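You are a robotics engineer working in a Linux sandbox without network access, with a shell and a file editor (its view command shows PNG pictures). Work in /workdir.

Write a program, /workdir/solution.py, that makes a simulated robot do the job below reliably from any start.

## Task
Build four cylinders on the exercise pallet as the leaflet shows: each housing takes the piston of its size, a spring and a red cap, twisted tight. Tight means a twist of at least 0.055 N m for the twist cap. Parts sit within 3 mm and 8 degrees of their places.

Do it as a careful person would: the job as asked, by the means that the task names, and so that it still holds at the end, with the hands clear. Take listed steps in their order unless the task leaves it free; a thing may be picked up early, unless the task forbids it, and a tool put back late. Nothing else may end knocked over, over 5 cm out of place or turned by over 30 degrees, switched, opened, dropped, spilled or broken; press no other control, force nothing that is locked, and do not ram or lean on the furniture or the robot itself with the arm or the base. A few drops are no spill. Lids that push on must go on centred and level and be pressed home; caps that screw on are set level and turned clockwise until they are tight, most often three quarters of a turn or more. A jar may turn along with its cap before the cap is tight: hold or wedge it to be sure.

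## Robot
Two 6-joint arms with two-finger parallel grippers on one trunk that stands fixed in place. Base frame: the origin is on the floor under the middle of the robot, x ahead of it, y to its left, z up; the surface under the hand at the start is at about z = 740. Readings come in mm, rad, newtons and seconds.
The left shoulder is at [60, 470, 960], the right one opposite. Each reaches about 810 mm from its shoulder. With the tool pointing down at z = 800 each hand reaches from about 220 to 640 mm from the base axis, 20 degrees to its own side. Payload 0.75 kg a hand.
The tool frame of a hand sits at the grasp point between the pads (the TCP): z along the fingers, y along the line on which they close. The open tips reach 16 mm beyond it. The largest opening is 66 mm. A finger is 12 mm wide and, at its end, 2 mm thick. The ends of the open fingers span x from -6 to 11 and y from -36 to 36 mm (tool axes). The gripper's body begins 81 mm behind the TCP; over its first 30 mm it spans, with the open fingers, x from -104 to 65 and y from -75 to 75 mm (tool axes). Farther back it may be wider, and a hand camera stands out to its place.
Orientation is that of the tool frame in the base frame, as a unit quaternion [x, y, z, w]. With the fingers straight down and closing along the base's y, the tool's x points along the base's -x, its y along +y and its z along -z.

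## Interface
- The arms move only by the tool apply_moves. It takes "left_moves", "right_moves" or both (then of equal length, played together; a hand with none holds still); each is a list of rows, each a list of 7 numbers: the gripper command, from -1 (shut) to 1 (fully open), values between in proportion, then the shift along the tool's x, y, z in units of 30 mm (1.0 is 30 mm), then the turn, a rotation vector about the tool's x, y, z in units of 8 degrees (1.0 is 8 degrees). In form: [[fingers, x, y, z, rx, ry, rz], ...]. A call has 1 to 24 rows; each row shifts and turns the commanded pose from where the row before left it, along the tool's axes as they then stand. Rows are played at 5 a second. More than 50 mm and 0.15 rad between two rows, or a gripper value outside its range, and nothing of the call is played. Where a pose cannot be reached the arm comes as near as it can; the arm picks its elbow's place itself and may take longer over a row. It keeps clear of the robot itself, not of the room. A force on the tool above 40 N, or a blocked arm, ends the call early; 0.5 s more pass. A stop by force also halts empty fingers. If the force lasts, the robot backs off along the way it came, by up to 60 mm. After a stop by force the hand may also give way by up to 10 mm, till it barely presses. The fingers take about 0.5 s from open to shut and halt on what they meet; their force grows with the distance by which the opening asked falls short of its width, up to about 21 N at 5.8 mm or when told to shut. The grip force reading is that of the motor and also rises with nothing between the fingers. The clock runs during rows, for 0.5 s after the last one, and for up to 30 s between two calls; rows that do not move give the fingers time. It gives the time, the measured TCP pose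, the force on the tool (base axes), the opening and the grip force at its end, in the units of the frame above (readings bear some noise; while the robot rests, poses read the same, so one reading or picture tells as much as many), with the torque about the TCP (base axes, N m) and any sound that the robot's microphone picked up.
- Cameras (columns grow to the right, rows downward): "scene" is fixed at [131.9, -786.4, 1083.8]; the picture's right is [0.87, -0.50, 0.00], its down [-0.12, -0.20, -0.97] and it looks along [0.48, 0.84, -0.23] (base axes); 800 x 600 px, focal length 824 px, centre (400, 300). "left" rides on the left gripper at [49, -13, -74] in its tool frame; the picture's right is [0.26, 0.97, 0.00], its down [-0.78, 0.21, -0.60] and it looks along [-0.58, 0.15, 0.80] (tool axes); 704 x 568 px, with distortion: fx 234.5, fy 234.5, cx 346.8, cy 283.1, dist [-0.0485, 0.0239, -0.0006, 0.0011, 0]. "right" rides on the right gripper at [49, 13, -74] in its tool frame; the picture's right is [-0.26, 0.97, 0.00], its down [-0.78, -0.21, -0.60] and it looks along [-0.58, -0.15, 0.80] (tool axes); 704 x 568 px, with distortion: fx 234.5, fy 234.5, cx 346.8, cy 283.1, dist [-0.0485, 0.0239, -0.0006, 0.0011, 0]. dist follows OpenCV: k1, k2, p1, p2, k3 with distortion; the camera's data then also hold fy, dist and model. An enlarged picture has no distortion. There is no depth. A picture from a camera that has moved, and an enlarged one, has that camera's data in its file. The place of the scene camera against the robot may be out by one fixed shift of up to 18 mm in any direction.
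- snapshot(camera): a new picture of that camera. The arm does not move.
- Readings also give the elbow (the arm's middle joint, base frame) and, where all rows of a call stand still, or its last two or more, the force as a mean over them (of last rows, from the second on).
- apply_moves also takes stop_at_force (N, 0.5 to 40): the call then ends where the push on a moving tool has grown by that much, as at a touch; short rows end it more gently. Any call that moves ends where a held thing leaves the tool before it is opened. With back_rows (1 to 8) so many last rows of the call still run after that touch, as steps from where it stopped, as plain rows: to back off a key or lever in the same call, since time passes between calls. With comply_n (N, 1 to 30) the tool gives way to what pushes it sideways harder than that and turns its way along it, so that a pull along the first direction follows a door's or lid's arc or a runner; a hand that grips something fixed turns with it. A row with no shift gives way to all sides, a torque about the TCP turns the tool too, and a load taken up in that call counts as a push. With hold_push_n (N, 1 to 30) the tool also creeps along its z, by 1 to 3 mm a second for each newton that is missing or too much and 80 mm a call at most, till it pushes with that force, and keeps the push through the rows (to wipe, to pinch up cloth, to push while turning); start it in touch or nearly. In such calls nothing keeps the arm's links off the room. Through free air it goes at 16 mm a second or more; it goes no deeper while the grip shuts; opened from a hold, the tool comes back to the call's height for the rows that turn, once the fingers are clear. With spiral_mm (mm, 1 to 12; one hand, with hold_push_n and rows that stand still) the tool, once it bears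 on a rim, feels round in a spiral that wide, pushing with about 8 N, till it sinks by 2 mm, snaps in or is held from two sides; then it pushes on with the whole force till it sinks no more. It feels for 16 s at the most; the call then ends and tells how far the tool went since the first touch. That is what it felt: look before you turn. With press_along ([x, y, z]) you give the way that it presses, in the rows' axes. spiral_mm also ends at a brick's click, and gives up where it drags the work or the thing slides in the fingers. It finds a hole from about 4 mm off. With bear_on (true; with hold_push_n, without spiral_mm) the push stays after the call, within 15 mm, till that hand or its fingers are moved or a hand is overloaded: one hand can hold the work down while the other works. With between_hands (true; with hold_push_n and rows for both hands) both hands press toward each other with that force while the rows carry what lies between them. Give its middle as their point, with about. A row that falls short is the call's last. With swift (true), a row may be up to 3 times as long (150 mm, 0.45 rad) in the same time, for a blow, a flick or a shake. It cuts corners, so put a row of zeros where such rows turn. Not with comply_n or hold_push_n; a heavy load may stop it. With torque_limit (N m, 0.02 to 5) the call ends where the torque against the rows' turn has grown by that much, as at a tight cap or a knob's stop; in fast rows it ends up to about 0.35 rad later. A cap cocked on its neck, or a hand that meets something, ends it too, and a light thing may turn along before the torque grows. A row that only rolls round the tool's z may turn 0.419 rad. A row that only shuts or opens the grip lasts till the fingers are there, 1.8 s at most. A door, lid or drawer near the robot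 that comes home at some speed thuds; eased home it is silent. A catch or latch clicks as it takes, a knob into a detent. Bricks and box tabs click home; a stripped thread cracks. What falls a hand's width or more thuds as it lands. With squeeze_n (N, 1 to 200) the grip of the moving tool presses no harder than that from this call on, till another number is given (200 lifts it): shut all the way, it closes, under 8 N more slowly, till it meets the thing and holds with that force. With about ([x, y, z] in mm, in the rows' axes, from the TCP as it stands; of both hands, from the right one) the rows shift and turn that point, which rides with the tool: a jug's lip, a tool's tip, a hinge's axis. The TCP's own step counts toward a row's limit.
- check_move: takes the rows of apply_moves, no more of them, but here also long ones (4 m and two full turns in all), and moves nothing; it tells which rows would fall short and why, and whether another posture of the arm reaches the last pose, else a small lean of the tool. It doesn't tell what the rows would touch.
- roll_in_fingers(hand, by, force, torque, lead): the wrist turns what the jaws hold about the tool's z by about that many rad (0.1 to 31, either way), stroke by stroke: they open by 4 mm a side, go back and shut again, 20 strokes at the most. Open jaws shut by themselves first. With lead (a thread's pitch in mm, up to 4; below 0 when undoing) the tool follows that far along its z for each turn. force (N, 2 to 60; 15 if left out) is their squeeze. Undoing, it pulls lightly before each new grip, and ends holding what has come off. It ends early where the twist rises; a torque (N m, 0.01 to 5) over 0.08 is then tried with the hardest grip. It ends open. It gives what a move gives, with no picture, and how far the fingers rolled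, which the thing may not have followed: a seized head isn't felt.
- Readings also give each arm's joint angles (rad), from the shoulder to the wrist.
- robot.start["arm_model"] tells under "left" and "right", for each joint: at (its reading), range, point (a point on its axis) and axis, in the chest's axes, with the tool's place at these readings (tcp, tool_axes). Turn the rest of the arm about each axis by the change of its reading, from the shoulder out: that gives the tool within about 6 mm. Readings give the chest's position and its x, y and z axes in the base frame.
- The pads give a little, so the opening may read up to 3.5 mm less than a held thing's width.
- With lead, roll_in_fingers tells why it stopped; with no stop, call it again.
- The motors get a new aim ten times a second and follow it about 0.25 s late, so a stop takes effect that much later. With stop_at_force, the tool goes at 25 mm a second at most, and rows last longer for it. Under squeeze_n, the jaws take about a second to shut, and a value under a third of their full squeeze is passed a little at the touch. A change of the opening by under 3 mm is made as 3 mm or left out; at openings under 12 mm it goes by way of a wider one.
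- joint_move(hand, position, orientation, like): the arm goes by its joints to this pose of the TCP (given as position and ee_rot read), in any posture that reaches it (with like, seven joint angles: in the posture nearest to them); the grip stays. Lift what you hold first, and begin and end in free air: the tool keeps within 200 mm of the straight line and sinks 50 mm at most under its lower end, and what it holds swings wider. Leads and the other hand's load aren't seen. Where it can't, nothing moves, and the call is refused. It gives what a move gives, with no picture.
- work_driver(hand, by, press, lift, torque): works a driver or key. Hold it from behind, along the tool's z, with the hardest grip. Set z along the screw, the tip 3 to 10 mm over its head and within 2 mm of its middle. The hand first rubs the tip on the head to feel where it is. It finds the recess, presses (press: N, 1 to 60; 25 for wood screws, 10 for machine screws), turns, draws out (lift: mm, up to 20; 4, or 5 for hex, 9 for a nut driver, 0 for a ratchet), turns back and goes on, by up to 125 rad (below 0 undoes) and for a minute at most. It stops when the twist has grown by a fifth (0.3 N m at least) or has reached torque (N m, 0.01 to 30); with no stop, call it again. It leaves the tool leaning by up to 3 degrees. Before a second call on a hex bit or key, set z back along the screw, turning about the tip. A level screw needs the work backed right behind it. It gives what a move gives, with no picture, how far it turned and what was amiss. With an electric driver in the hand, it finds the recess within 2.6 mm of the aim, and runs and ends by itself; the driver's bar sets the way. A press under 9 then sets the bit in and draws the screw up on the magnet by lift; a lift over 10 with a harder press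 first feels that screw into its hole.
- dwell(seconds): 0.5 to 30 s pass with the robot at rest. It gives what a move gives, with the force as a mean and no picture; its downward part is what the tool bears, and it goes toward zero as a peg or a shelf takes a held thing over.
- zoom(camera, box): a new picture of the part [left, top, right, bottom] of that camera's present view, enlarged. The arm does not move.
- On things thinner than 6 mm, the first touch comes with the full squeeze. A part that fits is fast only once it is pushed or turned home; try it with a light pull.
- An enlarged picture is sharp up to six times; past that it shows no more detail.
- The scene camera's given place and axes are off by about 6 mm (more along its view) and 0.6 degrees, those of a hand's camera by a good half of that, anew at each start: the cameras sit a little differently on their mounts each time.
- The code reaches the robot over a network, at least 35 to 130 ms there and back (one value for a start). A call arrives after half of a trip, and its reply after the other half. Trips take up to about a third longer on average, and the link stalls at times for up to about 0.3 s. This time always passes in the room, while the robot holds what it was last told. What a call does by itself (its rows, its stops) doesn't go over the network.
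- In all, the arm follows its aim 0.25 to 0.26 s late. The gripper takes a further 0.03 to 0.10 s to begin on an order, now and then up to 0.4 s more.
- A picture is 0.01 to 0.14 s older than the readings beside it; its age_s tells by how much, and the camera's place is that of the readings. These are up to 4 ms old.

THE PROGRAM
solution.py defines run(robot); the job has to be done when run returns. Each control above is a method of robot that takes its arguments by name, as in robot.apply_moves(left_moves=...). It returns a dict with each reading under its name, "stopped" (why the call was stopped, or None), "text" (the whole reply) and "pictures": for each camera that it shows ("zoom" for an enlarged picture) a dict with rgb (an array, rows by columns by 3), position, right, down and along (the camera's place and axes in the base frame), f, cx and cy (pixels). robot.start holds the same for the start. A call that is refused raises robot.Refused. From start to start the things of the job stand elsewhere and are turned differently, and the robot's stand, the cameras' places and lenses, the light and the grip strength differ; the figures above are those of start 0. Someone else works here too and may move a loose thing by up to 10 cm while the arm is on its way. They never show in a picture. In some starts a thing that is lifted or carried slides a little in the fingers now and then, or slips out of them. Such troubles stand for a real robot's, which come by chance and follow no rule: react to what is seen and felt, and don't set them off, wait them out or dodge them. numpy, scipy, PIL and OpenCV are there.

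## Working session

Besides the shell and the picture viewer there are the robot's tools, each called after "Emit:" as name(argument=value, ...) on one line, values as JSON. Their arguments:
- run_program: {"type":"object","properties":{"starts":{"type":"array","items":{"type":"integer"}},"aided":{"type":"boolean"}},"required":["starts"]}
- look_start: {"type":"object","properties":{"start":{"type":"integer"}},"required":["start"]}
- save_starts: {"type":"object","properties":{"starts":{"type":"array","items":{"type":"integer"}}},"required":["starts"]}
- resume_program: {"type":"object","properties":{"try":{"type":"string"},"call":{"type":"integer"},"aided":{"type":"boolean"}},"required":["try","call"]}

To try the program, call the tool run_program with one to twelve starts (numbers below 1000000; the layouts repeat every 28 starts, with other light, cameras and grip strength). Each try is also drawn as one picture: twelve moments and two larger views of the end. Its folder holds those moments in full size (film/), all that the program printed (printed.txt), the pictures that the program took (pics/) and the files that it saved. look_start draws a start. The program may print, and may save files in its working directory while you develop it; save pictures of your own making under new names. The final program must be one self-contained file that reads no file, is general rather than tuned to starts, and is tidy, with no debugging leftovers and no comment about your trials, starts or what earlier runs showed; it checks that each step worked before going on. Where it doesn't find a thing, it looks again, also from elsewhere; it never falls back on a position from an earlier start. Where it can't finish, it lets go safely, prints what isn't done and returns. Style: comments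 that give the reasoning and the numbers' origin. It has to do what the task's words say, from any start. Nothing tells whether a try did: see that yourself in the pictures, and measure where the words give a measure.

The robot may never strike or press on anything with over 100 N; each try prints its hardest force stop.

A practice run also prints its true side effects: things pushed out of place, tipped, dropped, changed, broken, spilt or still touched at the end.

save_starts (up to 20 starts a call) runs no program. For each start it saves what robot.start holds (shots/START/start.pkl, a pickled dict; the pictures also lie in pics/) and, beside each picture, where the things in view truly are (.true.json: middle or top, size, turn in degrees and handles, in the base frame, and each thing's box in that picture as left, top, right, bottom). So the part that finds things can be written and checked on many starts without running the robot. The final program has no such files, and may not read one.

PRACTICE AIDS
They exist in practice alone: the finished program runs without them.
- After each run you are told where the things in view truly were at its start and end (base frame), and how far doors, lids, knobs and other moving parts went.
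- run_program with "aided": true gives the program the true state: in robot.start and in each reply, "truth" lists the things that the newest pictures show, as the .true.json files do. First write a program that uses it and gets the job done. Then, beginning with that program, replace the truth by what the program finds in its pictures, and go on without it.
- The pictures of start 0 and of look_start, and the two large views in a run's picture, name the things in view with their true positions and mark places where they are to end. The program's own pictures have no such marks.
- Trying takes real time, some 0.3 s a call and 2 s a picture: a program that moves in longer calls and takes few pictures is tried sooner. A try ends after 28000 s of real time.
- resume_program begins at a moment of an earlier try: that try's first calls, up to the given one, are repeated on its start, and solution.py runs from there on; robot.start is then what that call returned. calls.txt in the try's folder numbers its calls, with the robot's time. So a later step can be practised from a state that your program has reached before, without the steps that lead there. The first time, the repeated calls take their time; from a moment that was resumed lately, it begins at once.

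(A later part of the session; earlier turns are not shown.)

```bash
cd /workdir && cat src/i_job.py
```

```text
from h_planning import *  # DEV
# ---------------------------------------------------------------- the job

LEVEL = 2.5 * DEG  # a seated part measures within 1 degree of upright, one that rests on a rim 4 or more
TIGHT = 0.06  # N m, a little over the task's 0.055
EMPTY = 4.0  # shut fingers read less than this with nothing between them; on a rod they read 7
OVERHEAD = 757.0  # the height at which parts are sought from above: the middle of one on a board


class Job:
    def __init__(self, robot):
        self.arms = [Arm(robot, side) for side in ("left", "right")]
        self.arm = self.arms[0]  # the one at work; the other waits at home
        self.room = Room()
        self.blanks = []  # (kind, point, eye) of spots that a closer look did not bear out
        self.last_seen = {}  # where a part of each kind was before it went missing
        self.twists = {pocket: [] for pocket in LEAFLET}  # what each stroke on its cap felt
        self.pressed = set()  # the pockets whose cap has been pressed down
        self.misses = 0  # how often the held part has failed to go in

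    # ------------------------------------------------------------ getting about

    def by_turn(self):
        """The arms, the one at work first."""
        return sorted(self.arms, key=lambda arm: arm is not self.arm)

    def travel(self, arm, H):
        """Take the hand to H over everything that is known or may be in the way."""
        if arm is not self.arm:
            self.travel(self.arm, self.arm.home)
            self.arm = arm
        P = hand_points(arm, round(arm.opening if arm.held is None else arm.span))
        if arm.held:
            P = np.r_[P, apply(arm.held.pose, arm.held.kind.skin)]
        ends = [apply(T, P) for T in (arm.hand, H)]
        need = min(15, *map(self.room.clearance, ends)) - 1

        def clear(Q):
            # A part not yet seen may stand up to 785 high, so the hand climbs away from both ends.
            least = min(800, *(E[:, 2].min() + 0.4 * norm(Q[0, :2] - E[0, :2]) for E in ends))
            return Q[:, 2].min() > least - 3 and self.room.clearance(Q) > need

        for lift in (0, 0.05, 0.1, 0.15, 0.22, 0.3):
            path = arm.arc(arm.joints(H), lift)
            if all(clear(apply(arm.hand_at(q), P)) for q in path):
                break
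        note("  travel", arm.side, H[:3, 3], "lift", lift, "rows", len(path), "q", arm.joints(H))  # DEV
        arm.follow(path)

    def recover(self):
        """After a mishap: keep what the fingers still hold, and get clear."""
        arm = self.arm
        if arm.held and (arm.width < EMPTY or "left the tool" in str(arm.reply["stopped"])):
            self.last_seen[arm.held.kind] = arm.load.middle
            arm.held = None
        if arm.held is None:
            arm.fingers(max(arm.opening, arm.width + 12))
        if arm.hand[2, 3] < 860:
            with suppress(Mishap):  # a joint may be at its end
                arm.rise(30)
        if arm.adrift:
            arm.anchor()

    # ------------------------------------------------------------ finding

    def missing(self):
        """The kinds of which some are still to be built in."""
        return {kind for pocket, kinds in LEAFLET.items() for kind in kinds[len(self.room.built[pocket]):]}

    def scan(self, point, wanted, least):
        """Look down on the table round a point and bring the list of loose parts
        up to date. Spots count from the score least. Gives the wanted parts seen."""
        point, room = np.array([*point[:2], OVERHEAD]), self.room
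        arm = self.arms[int(point[1] < room.pallet[1, 3])]
        if abs(point[1] - room.pallet[1, 3]) < 80 and point[0] < room.pallet[0, 3]:
            arm = self.arm
        H = viewpoint(arm, point - room.pallet[:3, 1] * max(0, 110 + apply(inv(room.pallet), point)[1] - WALL))
        if H is None:
            return []
        self.travel(arm, H)
        view = arm.look()
        ground, found = Ground(view, point, 120), []
        show(view, [], "scan")  # DEV

        def at_height(p, z):
            return view.eye + (p - view.eye) * (z - view.eye[2]) / (p[2] - view.eye[2])

        def makes(part, p):
            return norm(p - at_height(part.middle, OVERHEAD)) < 10

        for kind in [kind for kind in KINDS if kind in self.missing()]:
            spots = ground.spots(kind)
            old = [part for part in room.loose if part.kind is kind and ground.shows(at_height(part.middle, OVERHEAD), kind.spot + 10)]
            for part in old:
                if not any(makes(part, p) for _, p in spots) or (kind is wanted and norm((part.middle - point)[:2]) < 40):
                    room.loose.remove(part)  # gone, or about to be taken and so measured anew
            for score, p in spots:
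                view.covers = [(part.kind.bulk, part.pose) for part in room.parts if part.kind.spot >= kind.spot]
                if any(part.kind is kind and makes(part, p) for part in room.loose) or not view.shows(p[None])[0]:
                    continue
                looks = [eye for k, q, eye in self.blanks if k is kind and norm(p - q) < 8]
                blank = len(looks) > 2 or any(norm(eye - view.eye) < 45 for eye in looks)
                # Only a part that has strayed can lie on the pallet, or on one of the holder's steps.
                strayed = kind is wanted and kind in self.last_seen and norm((p - self.last_seen[kind])[:2]) < 150
                steps = [at_height(p, top + 8) for _, _, top in HOLDER[:1:-1]]
                place = next((q for q in steps if room.fixtures(q[None]) < 9), p)
                # Many things look like a spring from afar, so unwanted ones count only where they may be in the way.
                worth = score > least if kind is wanted else score > 0.6 and (kind is not SPRING or norm(p - point) < 60)
                if any(makes(part, p) for part in old) or (not blank and (strayed or (worth and room.fixtures(p[None]) > 4))):
                    part = self.recognise(arm, kind, place)
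                    if part:  # a piece of it may have been taken for a smaller part before
                        room.loose = [other for other in room.loose if part.distance(other.middle[None]) > 0] + [part]
                        found.append(part)
                    else:
                        self.blanks.append((kind, p, view.eye))
        return [part for part in found if part.kind is wanted and part in room.loose]

    def recognise(self, arm, kind, p):
        """The part that makes a spot at p, if an enlarged picture bears it out."""
        view = arm.look(p, 58)
        view.covers += self.room.covers()
        score, T = identify(view, kind, p, kind.tilts)
        if kind in self.last_seen:  # it may lean on anything
            score, T = likeliest(view, kind, [(score, T), identify(view, kind, p, ANYHOW)])
        score, T = unsunk(view, kind, (score, T), T)
        part = Part(kind, T)
        note("  recognise", kind.name, score, part.middle, "tilt", angle(T[:3, 2], UP) / DEG, "low", part.lowest, "out", stands_out(view, part))  # DEV
        show(view, [(kind.shape, T)], "rec")  # DEV
        sunk = part.lowest < TABLE - 12 or self.room.fixtures(part.middle[None]) < -3
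        if score < CLEAR or not stands_out(view, part) or sunk or part.lowest > p[2] + 11:
            return None
        view.covers.append((kind.bulk, T))
        settled(part, view.eye, 0)
        part.gaps = Ground(view, np.array([*part.middle[:2], BOARD]), 45).gaps()
        return part

    def seek(self, kind):
        """A loose part of this kind, just measured."""
        room = self.room

        def around(p):  # it has been moved by 100 mm at the most, or has rolled
            return [p + [x, y, 0] for x, y in ((0, 0), (-80, 0), (0, 70), (0, -70), (70, 0))]

        def known():
            return sorted((part for part in room.loose if part.kind is kind), key=self.order)

        if kind in self.last_seen and not any(part.lowest > HOLDER[1][2] for part in known()):
            self.scan(self.last_seen[kind], kind, 0.6)  # it must not lie about unseen
        side = -1 if kind in (SPRING, CAP) else 1  # where its board is
        grid = [(x, side * y) for y in (220, 370, -220, -370, 480, -480) for x in (-50, 110)]
        grid += [(-170, y) for y in (0, 180, -180, 360, -360)] + [(140, 0), (0, 30)]
        for least, aside in ((0.6, [0, 0, 0]), (0.3, [45, 65, 0])):  # the second time, the fingers hide other places
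            places = [apply(room.pallet, np.add([x, y, 0], aside)) for x, y in grid]
            if kind in self.last_seen:
                places = around(self.last_seen[kind]) + sorted(places, key=lambda p: norm(p - self.last_seen[kind]))
            for _ in range(50):
                first = next(iter(known()), None)
                if first and first.lowest > PLATE - 10:  # it has only just been found on the pallet
                    return first
                if not first and not places:
                    break
                point = first.middle if first else places.pop(0)
                for part in self.scan(point, kind, least):
                    if norm((part.middle - point)[:2]) < 40:
                        return part
                if first:
                    note("  GONE", kind.name, point)  # DEV
                    room.loose = [part for part in room.loose if part is not first]
                    self.last_seen[kind] = point
                    places = around(point) + places
            self.blanks = []
        raise Unfinished(f"no {kind.name} was found")

    def order(self, part):
        """A part on the pallet comes first; then those that gave no trouble, and of them the one just set down or else the nearest."""
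        return part.lowest < PLATE - 10, len(self.room.tried_on(part)), norm(part.middle - apply(self.room.pallet, [*STAGES[0], 0]))

    def watch(self, arm, part, reach):
        """Measure a loose part from close by."""
        view = arm.look(part.middle, part.kind.shape.radius + reach + 14)
        view.covers += self.room.covers([part])
        score, T = sight(view, part.kind, part.pose, reach, SLIGHTLY, reach / 2)
        if score < 0.7:
            score, T = either_end(view, part.kind, (score, T))
        score, T = unsunk(view, part.kind, (score, T), part.pose)
        note("  watch", part.kind.name, score, "moved", apply(T, part.kind.middle) - part.middle, "tilt", angle(T[:3, 2], UP) / DEG, "low", Part(part.kind, T).lowest)  # DEV
        show(view, [(part.kind.shape, T)], "watch")  # DEV
        if score < 0.38:  # a piston seen end on shows few of its edges
            self.room.loose.remove(part)
            self.last_seen[part.kind] = part.middle
            raise Mishap(f"the {part.kind.name} is not where it was")
        part.pose = T
        settled(part, view.eye, 1.0)

    def measure_held(self, arm, sunk=False):
        """Measure how the part sits in the fingers. It can only slide, or swing about the line
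        between them; as it mostly has done neither, another pose must fit clearly better. True if it shows."""
        part, kind = arm.held, arm.held.kind
        if arm.width < EMPTY:
            raise Mishap(f"the {kind.name} has slipped out")
        view = arm.look(arm.load.middle, kind.shape.radius + 24)
        view.covers += self.room.covers()
        prior = arm.load.pose  # DEV
        score, T = view.find(kind.shape, [arm.load.pose], 2.5, 0.4)
        if sunk:  # with its foot hidden in the housing, the fit cannot tell its distance
            T = arm.load.pose
        if score < CLEAR:
            for a in (0,) if sunk else range(-60, 61, 20):
                other, S = sight(view, kind, turned(arm.load.pose, rot(arm.hand[:3, 1] * a * DEG), arm.hand[:3, 3]), 8, SLIGHTLY, 4)
                X = inv(arm.hand) @ S
                if other > max(score + 0.1, CLEAR) and abs(apply(X, kind.middle)[1]) < 1.5:
                    score, T = other, S
        X = inv(arm.hand) @ T
        note("  held", score, "slid", X[:3, 3] - part.pose[:3, 3], "swung", angle(X[:3, 2], part.pose[:3, 2]) / DEG, "pitch", angle(X[:3, 2], -UP) / DEG, "w", arm.width, "y", apply(X, UP * kind.grip)[1])  # DEV
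        show(view, [(part.kind.shape, T)], "held", (prior, arm.hand))  # DEV
        if score > CLEAR - 0.05:
            part.pose = X
        return score > CLEAR / 2

    # ------------------------------------------------------------ taking and setting down

    def take(self, part, pocket):
        kind = part.kind
        for _ in range(3):
            grasp = plan(self.room, self.arms, part, pocket)
            if grasp is None:
                self.room.tried.append(pose(p=part.middle))
                raise Mishap(f"no way to grasp the {kind.name}")
            arm, H, way = grasp.arm, grasp.hand, grasp.way
            note(" grasp", arm.side, "cost", grasp.cost, "lean", np.arccos(-H[2, 2]) / DEG, "pitch", angle(-H[:3, 2], part.pose[:3, 2]) / DEG, "way", way, "span", grasp.span, "open", grasp.opening)  # DEV
            self.room.tried.append(H)
            arm.opening = grasp.opening
            # The part is sure to show between the fingers only from straight behind the grasp.
            behind = shifted(H, 40 * H[:3, 2] / H[2, 2])
            self.travel(arm, behind if arm.reaches(behind) else shifted(H, -40 * way))
            middle, axis = part.middle, part.pose[:3, 2]
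            self.watch(arm, part, 16)
            H = turned(shifted(H, part.middle - middle), swing(axis, part.pose[:3, 2]), part.middle)
            if (angle(axis, part.pose[:3, 2]) < 9 * DEG and norm(part.middle - middle) < 6
                    and self.room.clearance(apply(H, hand_points(arm, grasp.opening)), [part]) > 0):
                break
            self.room.tried.pop()
        if apart(arm.hand, shifted(H, -40 * way))[0] > 12:
            arm.glide(shifted(H, -36 * way), 10)
        # Too low only brushes the table, but too high misses a lying part, or the rim of a cap on its head.
        lower, height = (3.5, 2.3) if part.flipped else (0.5, 1.2) if part.lies else (0, 1.2 if kind is CAP else 2.0)
        offset = H[:3, 3] - part.middle - lower * UP
        for tries_left in (2, 1, 0):
            arrived = arm.home_in(pose(H[:3, :3], part.middle + offset), way, (2.0, 2.0, height))
            self.watch(arm, part, 5)
            miss = arm.hand[:3, 3] - part.middle - offset
            if norm(miss[:2]) < 2.8 and abs(miss[2]) < height + 0.5:
                break
            if not (arrived and tries_left):
                raise Mishap(f"the hand did not get to the {kind.name}")
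        arm.fingers(0, kind.squeeze)
        note("  shut", "miss", miss, "w", arm.width)  # DEV
        X = inv(arm.hand) @ part.pose
        X[1, 3] -= apply(X, kind.middle)[1]  # the fingers have centred it
        if kind is SPRING and X[2, 2] > 0:  # its top is the end toward the hand
            X = end_for_end(kind, X)
        # The pads give by up to 3.5 mm; a makeshift grip may have any width.
        if not (-4.5 < arm.width - kind.width < 1.5 if grasp.span == kind.width else arm.width > EMPTY):
            arm.opening = grasp.opening
            raise Mishap(f"the fingers did not close on the {kind.name}")
        arm.held, arm.span = Part(kind, X), grasp.span
        self.room.loose.remove(part)
        arm.rise(32)

    def release(self, arm):
        """Open the fingers and lift them off. Gives the part, where it was let go."""
        part = arm.load
        arm.held = None
        arm.fingers(arm.span + 14, part.kind.squeeze)
        arm.rise(28)
        return part

    def set_down(self, arm, pocket):
        H = way_down(self.room, self.arms, arm, pocket)
        if H is None:
            raise Unfinished(f"there is no place to set the {arm.held.kind.name} down")
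        self.travel(arm, shifted(H, 25 * UP))
        self.measure_held(arm)
        arm.glide(shifted(arm.hand, UP * (TABLE + 7 - arm.load.lowest)), 4)
        lag = arm.lag
        while arm.load.lowest > TABLE + 0.6 and arm.lag < lag + 2:
            arm.shift(-UP * np.clip(arm.load.lowest - TABLE, 1, 2.5))
        note("  set down", arm.load.lowest - TABLE, "tilt", angle(arm.load.pose[:3, 2], UP) / DEG)  # DEV
        self.room.loose.append(self.release(arm))

    # ------------------------------------------------------------ building

    def see_housing(self, arm, pocket, other):
        """The foot of the pocket's housing, as a picture from here has it: its 0.7 mm of play
        and the arm's remaining error, about as much, then cancel. The part other may hide some of it."""
        floor = self.room.floor(pocket)
        if not self.room.built[pocket]:
            return floor
        housing = self.room.built[pocket][0]
        view = arm.look(floor + 18 * UP, 40)
        view.covers += [(other.kind.bulk, other.pose)] + self.room.covers([housing])
        guesses = view.at_depths([pose(p=floor)], housing.kind.middle, (-2, 0, 2))
        score, T = view.find(housing.kind.shape, guesses, 3, 0.5, freedom=3)
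        note("    housing", score, T[:3, 3] - floor, "n", len(getattr(view, "last", [[]])[0]))  # DEV
        show(view, [(housing.kind.shape, T)], "housing", housing.pose)  # DEV
        housing.pose = T if score > 0.45 and norm(T[:3, 3] - floor) < 3.5 else pose(p=floor)
        return housing.pose[:3, 3]

    def insert(self, arm, pocket, az):
        """Bring the held part in short of its place with one edge low. That edge dips
        in, and as the part moves on, the wall that it meets centres it. True if it is in."""
        kind, floor = arm.held.kind, self.room.floor(pocket)
        way, bearing = arm.slant(floor), arm.bearing(floor)
        axes = about_z(bearing)  # outward, sideways, up
        drop = kind.hull[0][0] * np.sin(abs(kind.dip))  # of the low edge below the foot's middle
        entry = axes @ [-kind.short, -0.5, kind.mouth + drop + kind.hover]
        self.travel(arm, carrying(arm.held.pose, floor + entry - 22 * way, az, kind.dip, bearing))
        if not self.measure_held(arm):
            return False
        # A fit is least sure of the distance from the camera, so after two misses it aims nearer, then farther.
        floor = self.see_housing(arm, pocket, arm.load) + axes[:, 0] * (0, 0, -2, 2)[self.misses]
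        H = carrying(arm.held.pose, floor + entry, az, kind.dip, bearing)
        if not reaches_along(arm, H, way):
            return False  # the part has swung in the fingers
        arm.home_in(H, way, (1.0 if kind is SPRING else 1.4, 0.9, 1.2), arm.held.pose[:3, 3])

        def foot():
            return (arm.load.pose[:3, 3] - floor) @ axes

        # Each step goes only onward, so that no joint has to cross its band. The arm also
        # sticks for a step in free air, so a halt counts as a touch only at the mouth.
        lag, heights = arm.lag, []
        for _ in range(16):
            (x, y, z), push = foot(), arm.lag - lag
            heights.append(z)
            note("    lower", foot(), "push", push)  # DEV
            resting = push > 1.3 and kind.mouth - drop - 0.3 < z < entry[2] - 1.3
            onward = resting and x < kind.beyond - 0.5
            if z < kind.goal + 0.4 or push > 5 or (z < kind.safe and push > kind.firm and not onward):
                break
            down = 0.3 if onward else np.clip(z - kind.goal, 1, 2)
            out = kind.beyond - x if resting else -x if z < kind.mouth + drop - 0.5 else 0
            arm.shift(axes @ [np.clip(out, 0.15 * down, 1.5), np.clip(-y - 0.3, 0, 0.6), -down])
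        risen = max(0, foot()[2] - min(heights))  # once it is in, a push against the wall tips it up again
        self.measure_held(arm, sunk=kind.mouth - kind.safe > 2)
        note("  down", foot(), "spare", kind.safe - foot()[2] + risen, "tilt", arm.load.pose[:2, 2] @ axes[:2, :2] / DEG)  # DEV
        return foot()[2] - risen < kind.safe and norm(foot()[:2]) < 4

    def at_home(self, pocket):
        """Whether the picture shows the pocket's last part in its place."""
        arm, built, floor = self.arm, self.room.built[pocket], self.room.floor(pocket)
        part, kind = built[-1], built[-1].kind
        inside = kind in (SPRING, BLUE, BRASS)
        if inside:
            floor = self.see_housing(arm, pocket, part)
        view = arm.look(part.middle, 40)
        view.covers += self.room.covers(built[1:] if inside else built)
        if inside:  # only the rod shows; if it stood too high, it would seem off centre
            rod = built[1].kind
            seat = pose(p=floor + UP * rod.seat)
            score, T = view.find(ROD_ENDS[rod], [seat], 10, 0.3, freedom=2)
            good = score > 0.35 and apart(T, seat)[0] < 2.3
            if kind is SPRING:
                good = good and coiled_round(view, T) and end_bare(view, rod, T)
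            show(view, [(ROD_ENDS[rod], T)], "seated", seat)  # DEV
        else:
            seat = pose(p=floor + UP * kind.seat)
            score, T = sight(view, kind, seat, 5, ((0, 1), (6, 6)), 2)
            off = T[:3, 3] - seat[:3, 3]
            # Until it is pressed, a cap may ride 2 mm high, or 5 degrees aslant.
            high, aslant = (3.5, 6.5 * DEG) if kind is CAP and pocket not in self.pressed else (1.8, LEVEL)
            good = score > 0.4 and norm(off[:2]) < 3.2 and -4 < off[2] < high and angle(T[:3, 2], UP) < aslant
            if good and kind is CAP:  # the fingertips will be aimed by it
                part.pose = pose(T[:3, :3], [*T[:2, 3], seat[2, 3]])
            show(view, [(kind.shape, T)], "seated", seat)  # DEV
        note(" seated?", kind.name, good, score, T[:3, 3] - seat[:3, 3], "tilt", angle(T[:3, 2], UP) / DEG)  # DEV
        return good

    def confirm(self, pocket):
        """Check on the pocket's last part, from two places if need be. If it is
        not home, it then counts as loose where it is seen, or else as missing."""
        room, floor = self.room, self.room.floor(pocket)
        if self.at_home(pocket):
            return True
        arm, H = lookout(room, self.by_turn(), pocket)
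        arm.opening = 56
        self.travel(arm, H)
        if self.at_home(pocket):
            return True
        kind = room.built[pocket].pop().kind
        view = arm.look(floor + UP * (kind.mouth + 8), 50)
        view.covers += room.covers()
        score, T = likeliest(view, kind, [sight(view, kind, pose(p=floor + UP * z), 14, [tilt], 5)
                                          for tilt in SLIGHTLY + kind.tilts[1:] for z in (kind.mouth, (kind.mouth + kind.seat) / 2)])
        note(" astray", score, T[:3, 3] - floor, "tilt", angle(T[:3, 2], UP) / DEG)  # DEV
        show(view, [(kind.shape, T)], "astray")  # DEV
        if score > CLEAR - 0.1:
            room.loose.append(Part(kind, T))
        else:
            self.last_seen[kind] = floor
        return False

    def turn_cap(self, pocket):
        """One stroke with both fingertips pressed on the cap's top. A grip on its rim would take the
        housing along; this way the housing is wedged against the pocket's floor. The twist is felt after
        20 degrees: a fresh cap still runs free there (its stop is at 45), and shoulder and elbow have yet
        to turn back, as they do halfway, when their friction drags the fingertips and weakens the twist."""
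        built = self.room.built[pocket]
        top = apply(built[-1].pose, UP * CAP.shape.height)
        arm, poses = strokes(self.room, self.by_turn(), pocket)
        way, arm.opening = arm.slant(top), SPREAD
        self.travel(arm, shifted(poses[0], -22 * way))
        if not self.confirm(pocket):
            return
        shift = (built[-1].middle - top) * [1, 1, 0]
        poses = [shifted(H, shift) for H in poses]
        arm.opening = SPREAD
        if apart(arm.hand, poses[0])[0] > 40:
            self.travel(arm, shifted(poses[0], -22 * way))
        arm.home_in(shifted(poses[0], 2.5 * UP), way, (1.5, 1.5, 2))
        arm.play([arm.bearing_down(poses[0], PRESS * t) for t in (0.1, 0.25, 0.5, 0.75, 1, 1)])
        self.pressed.add(pocket)
        if angle(built[-1].pose[:3, 2], UP) < LEVEL:  # a cap that sat aslant is only pressed, and then looked at again
            aims, felt = [arm.bearing_down(H, PRESS, onward) for H, onward in zip(poses, poses[1:])], self.twists[pocket]
            arm.play(aims[:6])
            felt.append(arm.twist(top + shift))
            note("  twist", arm.side, "lean", np.arccos(-poses[0][2, 2]) / DEG, "rows", 6, "daz", 0, "F", np.array(arm.reply[arm.side + "_force"]), np.array(felt) * 100)  # DEV
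            if felt[-1] - min(felt[:2]) < TIGHT:  # at its stop, going on would only rub the cap
                arm.play(aims[6:])
        arm.play([arm.bearing_down(arm.hand, PRESS * t) for t in (0.5, 0)])
        arm.rise(22)

    def gain(self, pocket):
        """The twist that the cap has taken in at least two strokes, less that of a free stroke, which is all the
        joints' friction. The fingertips give about 0.006 N m for each newton of their press before they slide."""
        felt = self.twists[pocket]
        return sorted(felt)[-2] - min(felt[:2]) if len(felt) >= 3 else 0.0

    def advance(self, pocket, step):
        """Do the next thing toward this step of the leaflet. True once it is done."""
        kind, built, arm = LEAFLET[pocket][step], self.room.built[pocket], self.arm
        if len(built) > step:
            if kind is CAP and self.gain(pocket) < TIGHT and len(self.twists[pocket]) < 6:
                self.turn_cap(pocket)
                return False
            if kind is CAP: note(" GAIN", self.gain(pocket) * 100, len(self.twists[pocket]))  # DEV
            return self.confirm(pocket)
        self.twists[pocket] = []
        self.pressed.discard(pocket)
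        if arm.held is None:
            self.misses = 0
            self.take(self.seek(kind), pocket)
            return False
        route = arm.span == kind.width and way_in(self.room, arm, kind, arm.held.pose, pocket)
        if not route or self.misses >= 4:
            self.set_down(arm, pocket)
        elif self.insert(arm, pocket, route[1]):
            self.room.build_in(pocket, kind)
            self.release(arm)
        else:
            self.misses += 1
            arm.rise(25)
        return False

    def reconsider(self, pocket, step):
        """A part that was lost or nudged at its pocket may have fallen into place, so it is checked like one set in."""
        room, kind = self.room, LEAFLET[pocket][step]

        def near(p):
            return norm((p - room.floor(pocket))[:2]) < 35

        there = [part for part in room.loose if part.kind is kind and near(part.middle)]
        lost_there = kind in self.last_seen and near(self.last_seen[kind])
        if (there or lost_there) and self.arm.held is None and len(room.built[pocket]) == step:
            room.loose = [part for part in room.loose if part not in there]
            room.build_in(pocket, kind)

    def carry_out(self, pocket, step):
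        shaken, self.room.tried = False, []
        for _ in range(50):
            try:
                if shaken:
                    self.recover()
                    self.reconsider(pocket, step)
                    shaken = False
                if self.advance(pocket, step):
                    return
            except (Mishap, self.arm.robot.Refused) as mishap:
                note("MISHAP", mishap)  # DEV
                shaken = True
        raise Unfinished(f"the {LEAFLET[pocket][step].name} would not go into the {pocket} pocket")

    def work(self):
        if self.room.pallet is None:  # DEV
            self.room.pallet = calibrate(self.arms[::-1])  # DEV
        #FINAL self.room.pallet = calibrate(self.arms[::-1])
        for step, pocket in itertools.product(range(4), LEAFLET):
            if len(self.room.built[pocket]) > step:  # DEV
                continue  # DEV
            self.checkpoint(f"{step} {pocket}")  # DEV
            self.carry_out(pocket, step)
        self.checkpoint("end")  # DEV

    def leave(self):
        """Put down whatever is still held, and take the hand away."""
        arm = self.arm
        for _ in range(3):
            with suppress(Mishap, Unfinished, arm.robot.Refused):
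                if arm.held or arm.adrift:
                    self.recover()
                if arm.held:
                    self.set_down(arm, next(iter(LEAFLET)))
                if self.room.pallet is None:
                    return sweep(arm, arm.home)
                return self.travel(arm, arm.home)

    def report(self):
        for pocket, kinds in LEAFLET.items():
            lacking = [kind.name for kind in kinds[len(self.room.built[pocket]):]]
            if lacking:
                print(f"Not done: the {pocket} cylinder lacks its {', '.join(lacking)}.")
            elif self.gain(pocket) < TIGHT:
                print(f"Not sure: the {pocket} cap is on and was turned, but not felt to be tight.")
            else:
                print(f"The {pocket} cylinder is built; its cap took {self.gain(pocket):.2f} N m.")


def run(robot):
    job = Job(robot)
    try:
        job.work()
    except (Unfinished, Mishap, robot.Refused) as reason:
        print(f"Stopped: {reason}.")
    finally:
        job.leave()
        job.report()
```

```bash
cd /workdir && cat src/a_base.py src/c_parts.py src/e_room.py
```

```text
import itertools
from contextlib import suppress
from dataclasses import dataclass
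from functools import cache
from operator import itemgetter

import cv2
import numpy as np
from numpy.lib.stride_tricks import sliding_window_view
from scipy.optimize import least_squares
from scipy.spatial import ConvexHull
from scipy.spatial.transform import Rotation

# ---------------------------------------------------------------- geometry

UP = np.array([0.0, 0.0, 1.0])
DEG = np.pi / 180
norm = np.linalg.norm
SCORE = itemgetter(0)  # fits and options are tuples that begin with their score or cost


def unit(v):
    v = np.asarray(v, float)
    return v / np.maximum(norm(v, axis=-1, keepdims=True), 1e-12)


def rot(v):
    """The rotation matrix of a rotation vector."""
    return cv2.Rodrigues(np.asarray(v, float))[0]


def rotvec(R):
    return Rotation.from_matrix(R).as_rotvec()


def angle(a, b):
    return np.arccos(np.clip(unit(a) @ unit(b), -1, 1))


def swing(a, b):
    """The least rotation that takes direction a to direction b."""
    return rot(unit(np.cross(a, b)) * angle(a, b))


def pose(R=np.eye(3), p=(0, 0, 0)):
    T = np.eye(4)
    T[:3, :3], T[:3, 3] = R, p
    return T


def inv(T):
    return pose(T[:3, :3].T, -T[:3, :3].T @ T[:3, 3])


def apply(T, P):
    return np.asarray(P, float) @ T[:3, :3].T + T[:3, 3]


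def shifted(T, d):
    return pose(T[:3, :3], T[:3, 3] + d)


def turned(T, R, about):
    return pose(R @ T[:3, :3], about + R @ (T[:3, 3] - about))


def level(az):
    return np.array([np.cos(az), np.sin(az), 0.0])


def between(A, B, t):
    """The pose a share t of the way from A to B."""
    return pose(A[:3, :3] @ rot(t * rotvec(A[:3, :3].T @ B[:3, :3])), A[:3, 3] + t * (B[:3, 3] - A[:3, 3]))


def apart(A, B):
    """The distance and the angle between two poses."""
    return norm(A[:3, 3] - B[:3, 3]), norm(rotvec(A[:3, :3].T @ B[:3, :3]))


# DEV-BEGIN
np.set_printoptions(precision=1, suppress=True, linewidth=200)
SHOWN = [0]
QUIET = [False]
ROBOT = [None]


def note(*a):
    with open("log.txt", "a") as f:
        print("#%d" % getattr(ROBOT[0], "n", 0), *[("%.2f" % x if isinstance(x, (float, np.floating)) else x) for x in a], file=f)


def show(v, items, name, extra=None):
    if QUIET[0]:
        return
    im = v.rgb[:, :, ::-1].copy()
    for S, T in items:
        for u in v.outline(S, T)[1][::2]:
            cv2.circle(im, tuple(np.round(u * 16).astype(int)), 14, (255, 0, 255), -1, cv2.LINE_AA, 4)
    n = getattr(ROBOT[0], "n", 0)
    cv2.imwrite(f"x{n:04d}_{name.replace(' ', '_')}.jpg", im, [cv2.IMWRITE_JPEG_QUALITY, 80])
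    import pickle
    if KEEP[0]:
        np.savez(f"x{n:04d}_{name}", png=cv2.imencode(".png", v.rgb)[1], f=v.f, centre=v.centre, camera=v.camera, table=v.table,
                 rest=np.frombuffer(pickle.dumps(([(NAME(S), T) for S, T in v.covers], [(NAME(S), T) for S, T in items], extra)), np.uint8))


KEEP = [True]
NAMES = {}


def NAME(S):
    return NAMES.get(id(S)) or getattr(S, 'width', None)

# DEV-END
from b_vision import *  # DEV
# ---------------------------------------------------------------- the things
# All sizes are in mm and were measured by fitting outlines to enlarged pictures.

TABLE, BOARD, PLATE, POCKET = 740.0, 748.0, 792.7, 3.85
CLEAR = 0.55  # true fits find a larger share of a part's edges than this, false ones a smaller
POCKETS = {"far left": (56, 34.1), "far right": (56, -34.1), "near left": (-56, 34.1), "near right": (-56, -34.1)}


class Pallet:
    """The top plate, seen from its middle: pockets, centre hole, outline, label."""
    freedom, colour = 6, None

    def __init__(self):
        E = [ring(2.75, 0, 1, step=0.7)]
        for c in POCKETS.values():
            E += [ring(21.75, 0, -1, c, 4), ring(20.7, 0, 1, c)]
        L, W, cut = 83.1, 57.2, 11
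        C = [(L, W - cut, 0), (L - cut, W, 0), (cut - L, W, 0), (-L, W - cut, 0)]
        C += [(-x, -y, 0) for x, y, _ in C]
        E += [stroke(a, b, step=2.5) for a, b in zip(C, C[1:] + C[:1])]
        C = np.array([(-22.65, -57.1, 0), (28, -57.1, 0), (28, -41.1, 0), (-22.65, -41.1, 0)])
        E += [stroke(a, b, np.cross(UP, unit(b - a))) for a, b in zip(C, np.roll(C, -1, 0))]
        self.top = np.concatenate(E)
        self.floors = [(ring(20.6, -POCKET, 0, c), c) for c in POCKETS.values()]

    def edges(self, eye):
        E = [self.top]
        for F, c in self.floors:
            d = eye - F[:, :3]
            E.append(F[norm(F[:, :2] - d[:, :2] * F[:, 2:3] / d[:, 2:] - c, axis=1) < 20.2])
        return np.concatenate(E)


@dataclass(eq=False)
class Kind:
    name: str
    shape: object
    hull: list  # cylinders (r, z0, z1) that enclose it
    tilts: tuple  # the ways it can rest: (degrees, number of directions), the last one on its side
    spot: float  # the radius of the patch of colour that it makes from above
    grain: float  # the step in which it is sought in a picture
    grip: float  # the height on its axis at which the fingertips take it
    past: float  # how far they reach past the axis
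    width: float  # what lies between them then
    short: float  # how far short of its place it comes down
    dip: float  # the angle by which it is tipped then: its far edge low, or below 0 its near edge
    # Heights of its foot over the pocket's floor:
    mouth: float  # as it begins to go in
    safe: float  # from which it may be let go
    goal: float  # to which the fingers take it
    seat: float  # when it is home
    hover: float = 1.6  # how far over the mouth it is lined up; more if the piston's rod stands in its way
    beyond: float = 1.5  # how far past its place it is led while it rests on the mouth
    firm: float = 1.5  # the push, in mm of the hand's lag, at which it goes no further
    aside: float = 0.0  # how far a leaning hand keeps its lower corners back, for a thin part
    squeeze: float = 200
    odds: float = 1.0  # what a fit of its underside is worth: a bare disc fits anything round, many rings only themselves
    rights: int = 18  # the tilt in degrees from which it still falls onto its foot
    makeshifts: tuple = ()  # other grips on it as it lies: (height on its axis, width, degrees from crosswise)

    def __post_init__(self):
        self.middle = UP * self.shape.height / 2
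        self.skin = np.concatenate([ring(r, z, step=6)[:, :3] for r, z0, z1 in self.hull for z in (z0, z1)])
        self.body = np.concatenate([ring(0.8 * r, z, step=r / 3)[:, :3] for r, z0, z1 in self.hull for z in np.arange(z0 + 1, z1, 3)])
        self.bulk = Convex(self.skin + 1.5 * unit(self.skin - self.middle))


def housing(colour, bore):
    shape = Turned(colour, [(17.35, 20, 0.65, 24.15), (17.35, 19.4, 0, 25), (bore, 12.3, 0, 24), (0, 20, 0.65, 4)],
                   [(20, 0.65, 0), (20, 24.15, 0), (19.4, 25, 0), (17.35, 25, 1), (12.3, 24, -1), (bore, 24, 1)],
                   [(20, 0.65, 24.15)], 1.5)
    return Kind(colour + " housing", shape, [(20, 0, 25)], ((0, 1), (180, 1), (20, 8), (90, 12)), spot=18, grain=1.0,
                grip=15, past=2, width=40, short=2.8, dip=4 * DEG, mouth=POCKET, safe=2.95, goal=1.4, seat=0, odds=0.74)


def piston(colour, r, dip):
    shape = Turned(colour, [(0, r, 0.5, 3.95), (0, 4.27, 0, 23.8), (0, 3.7, 0, 24.4)],
                   [(r, 0.5, 0), (r, 3.95, 0), (4.27, 23.8, 0), (3.7, 24.4, 0), (1.9, 24.4, 1), (4.27, 3.95, 0)],
                   [(r, 0.5, 3.95), (4.27, 3.95, 23.8)], 0.9)
    lying = 90 + np.arctan((r - 4.27) / 19.85) / DEG  # on the rim of its disc and the end of its rod
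    return Kind(colour + " piston", shape, [(r, 0, 4), (4.3, 4, 24.4)], ((0, 1), (27, 10), (lying, 30)), spot=6, grain=0.7,
                grip=17, past=2, width=8.5, short=2.8, dip=dip * DEG, mouth=24, safe=19, goal=14.5, seat=2.95,
                makeshifts=((2.2, 2 * r, 0), (12.2, 25, 90)))


PALLET = Pallet()
GREEN, YELLOW, SILVER = housing("green", 10.8), housing("yellow", 10.8), housing("silver", 8.5)
BLUE, BRASS = piston("blue", 9.75, 7), piston("brass", 7.8, 4)  # the brass one has less play, and wedges if tipped far
ROD_ENDS = {kind: Turned(kind.shape.colour, [(0, 4.27, 0, 23.8), (0, 3.7, 0, 24.4)],
                         [(4.27, 23.8, 0), (3.7, 24.4, 0), (1.9, 24.4, 1)], [(4.27, 22, 23.8)], 0.4) for kind in (BLUE, BRASS)}
SPRING = Kind("black spring", Coil(), [(7, 0, 17.45)], ((0, 1), (90, 19)), spot=6, grain=0.5,
              grip=11.5, past=2, width=14, short=0.8, dip=-8 * DEG, mouth=26.4, safe=23.8, goal=20.5, seat=6.4,
              hover=2.4, beyond=0.8, squeeze=8, makeshifts=((8.7, 18, 0), (8.7, 19, 90)))
CAP = Kind("red cap", Turned("red", [(4.9, 20, 4.4, 7.2), (5.2, 19.2, 4.4, 8), (13.2, 14.6, -0.3, 7.2), (4.9, 7.5, 2.2, 7.2)],
                             [(20, 4.4, 0), (20, 7.2, 0), (4.9, 7.4, 1), (14.6, -0.3, 0), (13.2, -0.3, 0), (7.5, 2.2, 0)],
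                             [(20, 4.4, 7.2)], 1.5),
           [(15, 0, 4.4), (20, 4.4, 8)], ((0, 1), (180, 1), (18, 6)), spot=18, grain=1.0,
           grip=3.7, past=0, width=40, short=2.8, dip=2 * DEG, mouth=25.4, safe=24.7, goal=22.6, seat=21.95,
           hover=2.9, beyond=1, firm=2.2, aside=5, odds=1.35, rights=84)
KINDS = GREEN, YELLOW, SILVER, CAP, BLUE, BRASS, SPRING  # the large ones first

# What the leaflet shows in each pocket, in the order of its steps. The far
# pockets come first, so that no hand has to reach over a part just set in.
LEAFLET = {"far left": (SILVER, BRASS, SPRING, CAP), "far right": (YELLOW, BLUE, SPRING, CAP),
           "near left": (GREEN, BLUE, SPRING, CAP), "near right": (GREEN, BLUE, SPRING, CAP)}


def tipped(T, mid, tilts):
    """T, tipped about its point mid by each (degrees, number of directions)."""
    return [turned(T, rot(T[:3, :3] @ level(2 * np.pi * k / n) * t * DEG), apply(T, mid))
            for t, n in tilts for k in range(n)]


def end_for_end(kind, T):
    return T @ pose(np.diag([-1, 1, -1]), 2 * kind.middle)


def outside(flat, height):
    """The distance from a prism, given those from its wall and from its ends."""
    return np.hypot(np.maximum(flat, 0), np.maximum(height, 0)) + np.minimum(np.maximum(flat, height), 0)


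class Part:
    def __init__(self, kind, T):
        self.kind, self.pose = kind, T
        self.gaps = None  # mm by mm round it, the distance from the board and the hoses

    @property
    def middle(self):
        return apply(self.pose, self.kind.middle)

    @property
    def lowest(self):
        return apply(self.pose, self.kind.skin)[:, 2].min()

    @property
    def lies(self):
        return abs(self.pose[2, 2]) < 0.5

    @property
    def flipped(self):
        return self.pose[2, 2] < -0.7 and self.kind is not SPRING

    def distance(self, P):
        Q = apply(inv(self.pose), P)
        r = np.hypot(Q[:, 0], Q[:, 1])
        return np.min([outside(r - R, np.maximum(z0 - Q[:, 2], Q[:, 2] - z1)) for R, z0, z1 in self.kind.hull])

    def headroom(self, P):
        """The least distance of these points from the low things round it.
        Off its map there may be a plug, 10 mm high, anywhere."""
        if self.gaps is None:
            return np.inf
        cell = np.round(P[:, :2] - self.middle[:2]).astype(int) + len(self.gaps) // 2
        mapped = ((cell >= 0) & (cell < len(self.gaps))).all(1)
        flat = np.where(mapped, self.gaps[tuple(np.where(mapped, cell.T, 0))], -30)
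        return outside(flat, P[:, 2] - np.where(mapped, BOARD, TABLE + 10)).min()
from d_arm import *  # DEV
# ---------------------------------------------------------------- keeping clear

# The holder's base, its two pairs of stops and the pallet, as boxes: half length, half width and top.
HOLDER = ((109.5, 84, 748.5), (102, 31, 773), (31, 76, 773), (86, 60, PLATE))
WALL = 595.0  # the table ends at a wall 600 mm to the left of the pallet's middle
BODY = 155.0  # check_move finds the hand clear of the robot's body when all of it is ahead of this x


@cache
def hand_points(arm, width):
    """Points on the hand's skin. Past the fingers, the sizes are those given for the gripper's
    body, seen in the scene camera's pictures or felt against the table, with 3 mm to spare."""
    P = []
    for side, d in itertools.product((1, -1), (0, 3, 6, 10, 15, 21, 28, 36, 46, 60)):
        C = np.array(finger_corners(side, width, d)[4:])
        P += [*C, *(C[:2] + C[2:]) / 2]
    for xs, ys, zs in (((33, 59), (-31, 7) if arm.side == "left" else (-7, 31), (-77, -104)),  # the camera
                       ((-33, 28), (-78, 78), (-94, -127)),  # the rails
                       ((-112, -70), (-28, 28), (-117, -165)),  # the bracket across from the camera
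                       ((-35, 35), (-35, 35), (-170, -250))):  # the wrist
        sides = [np.linspace(a, b, abs(b - a) // 20 + 2) for a, b in (xs, ys, zs)]
        P += [(x, y, z) for x, y, z in itertools.product(*sides) if x in xs or y in ys or z == zs[0]]
    return np.array(P, float)


class Room:
    """What the hands must keep clear of."""

    def __init__(self):
        self.pallet = None
        self.loose = []
        self.built = {pocket: [] for pocket in POCKETS}
        self.tried = []  # the hand's poses in the grasps made for the present step

    @property
    def parts(self):
        return sum(self.built.values(), self.loose)

    def floor(self, pocket):
        return apply(self.pallet, [*POCKETS[pocket], -POCKET])

    def build_in(self, pocket, kind):
        self.built[pocket].append(Part(kind, pose(p=self.floor(pocket) + UP * kind.seat)))

    def tried_on(self, part):
        return [H for H in self.tried if norm(H[:3, 3] - part.middle) < 25]

    def fixtures(self, P):
        """The distance of each point from the holder, the leaflet, the wall and the robot's body."""
        Q = apply(inv(self.pallet), P)
        gaps = [outside((abs(Q[:, :2]) - [length, width]).max(1), P[:, 2] - top) for length, width, top in HOLDER]
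        # The leaflet stands 190 mm or more behind the pallet's middle and leans back by 30 degrees.
        front = (190 - Q[:, 0]) * np.cos(30 * DEG) + (P[:, 2] - TABLE) * np.sin(30 * DEG)
        return np.min(gaps + [outside(abs(Q[:, 1]) - 200, front), WALL - Q[:, 1], P[:, 0] - BODY], 0)

    def clearance(self, P, spare=()):
        """The least distance of these points from all but the spared parts."""
        gaps = [P[:, 2].min() - TABLE, self.fixtures(P).min()]
        gaps += [part.distance(P) for part in self.parts
                 if part not in spare and norm(P - part.middle, axis=1).min() < 50]
        return min(gaps)

    def covers(self, spare=()):
        """The parts that may hide others in a picture."""
        return [(part.kind.shape, part.pose) for part in self.parts if part not in spare]
```

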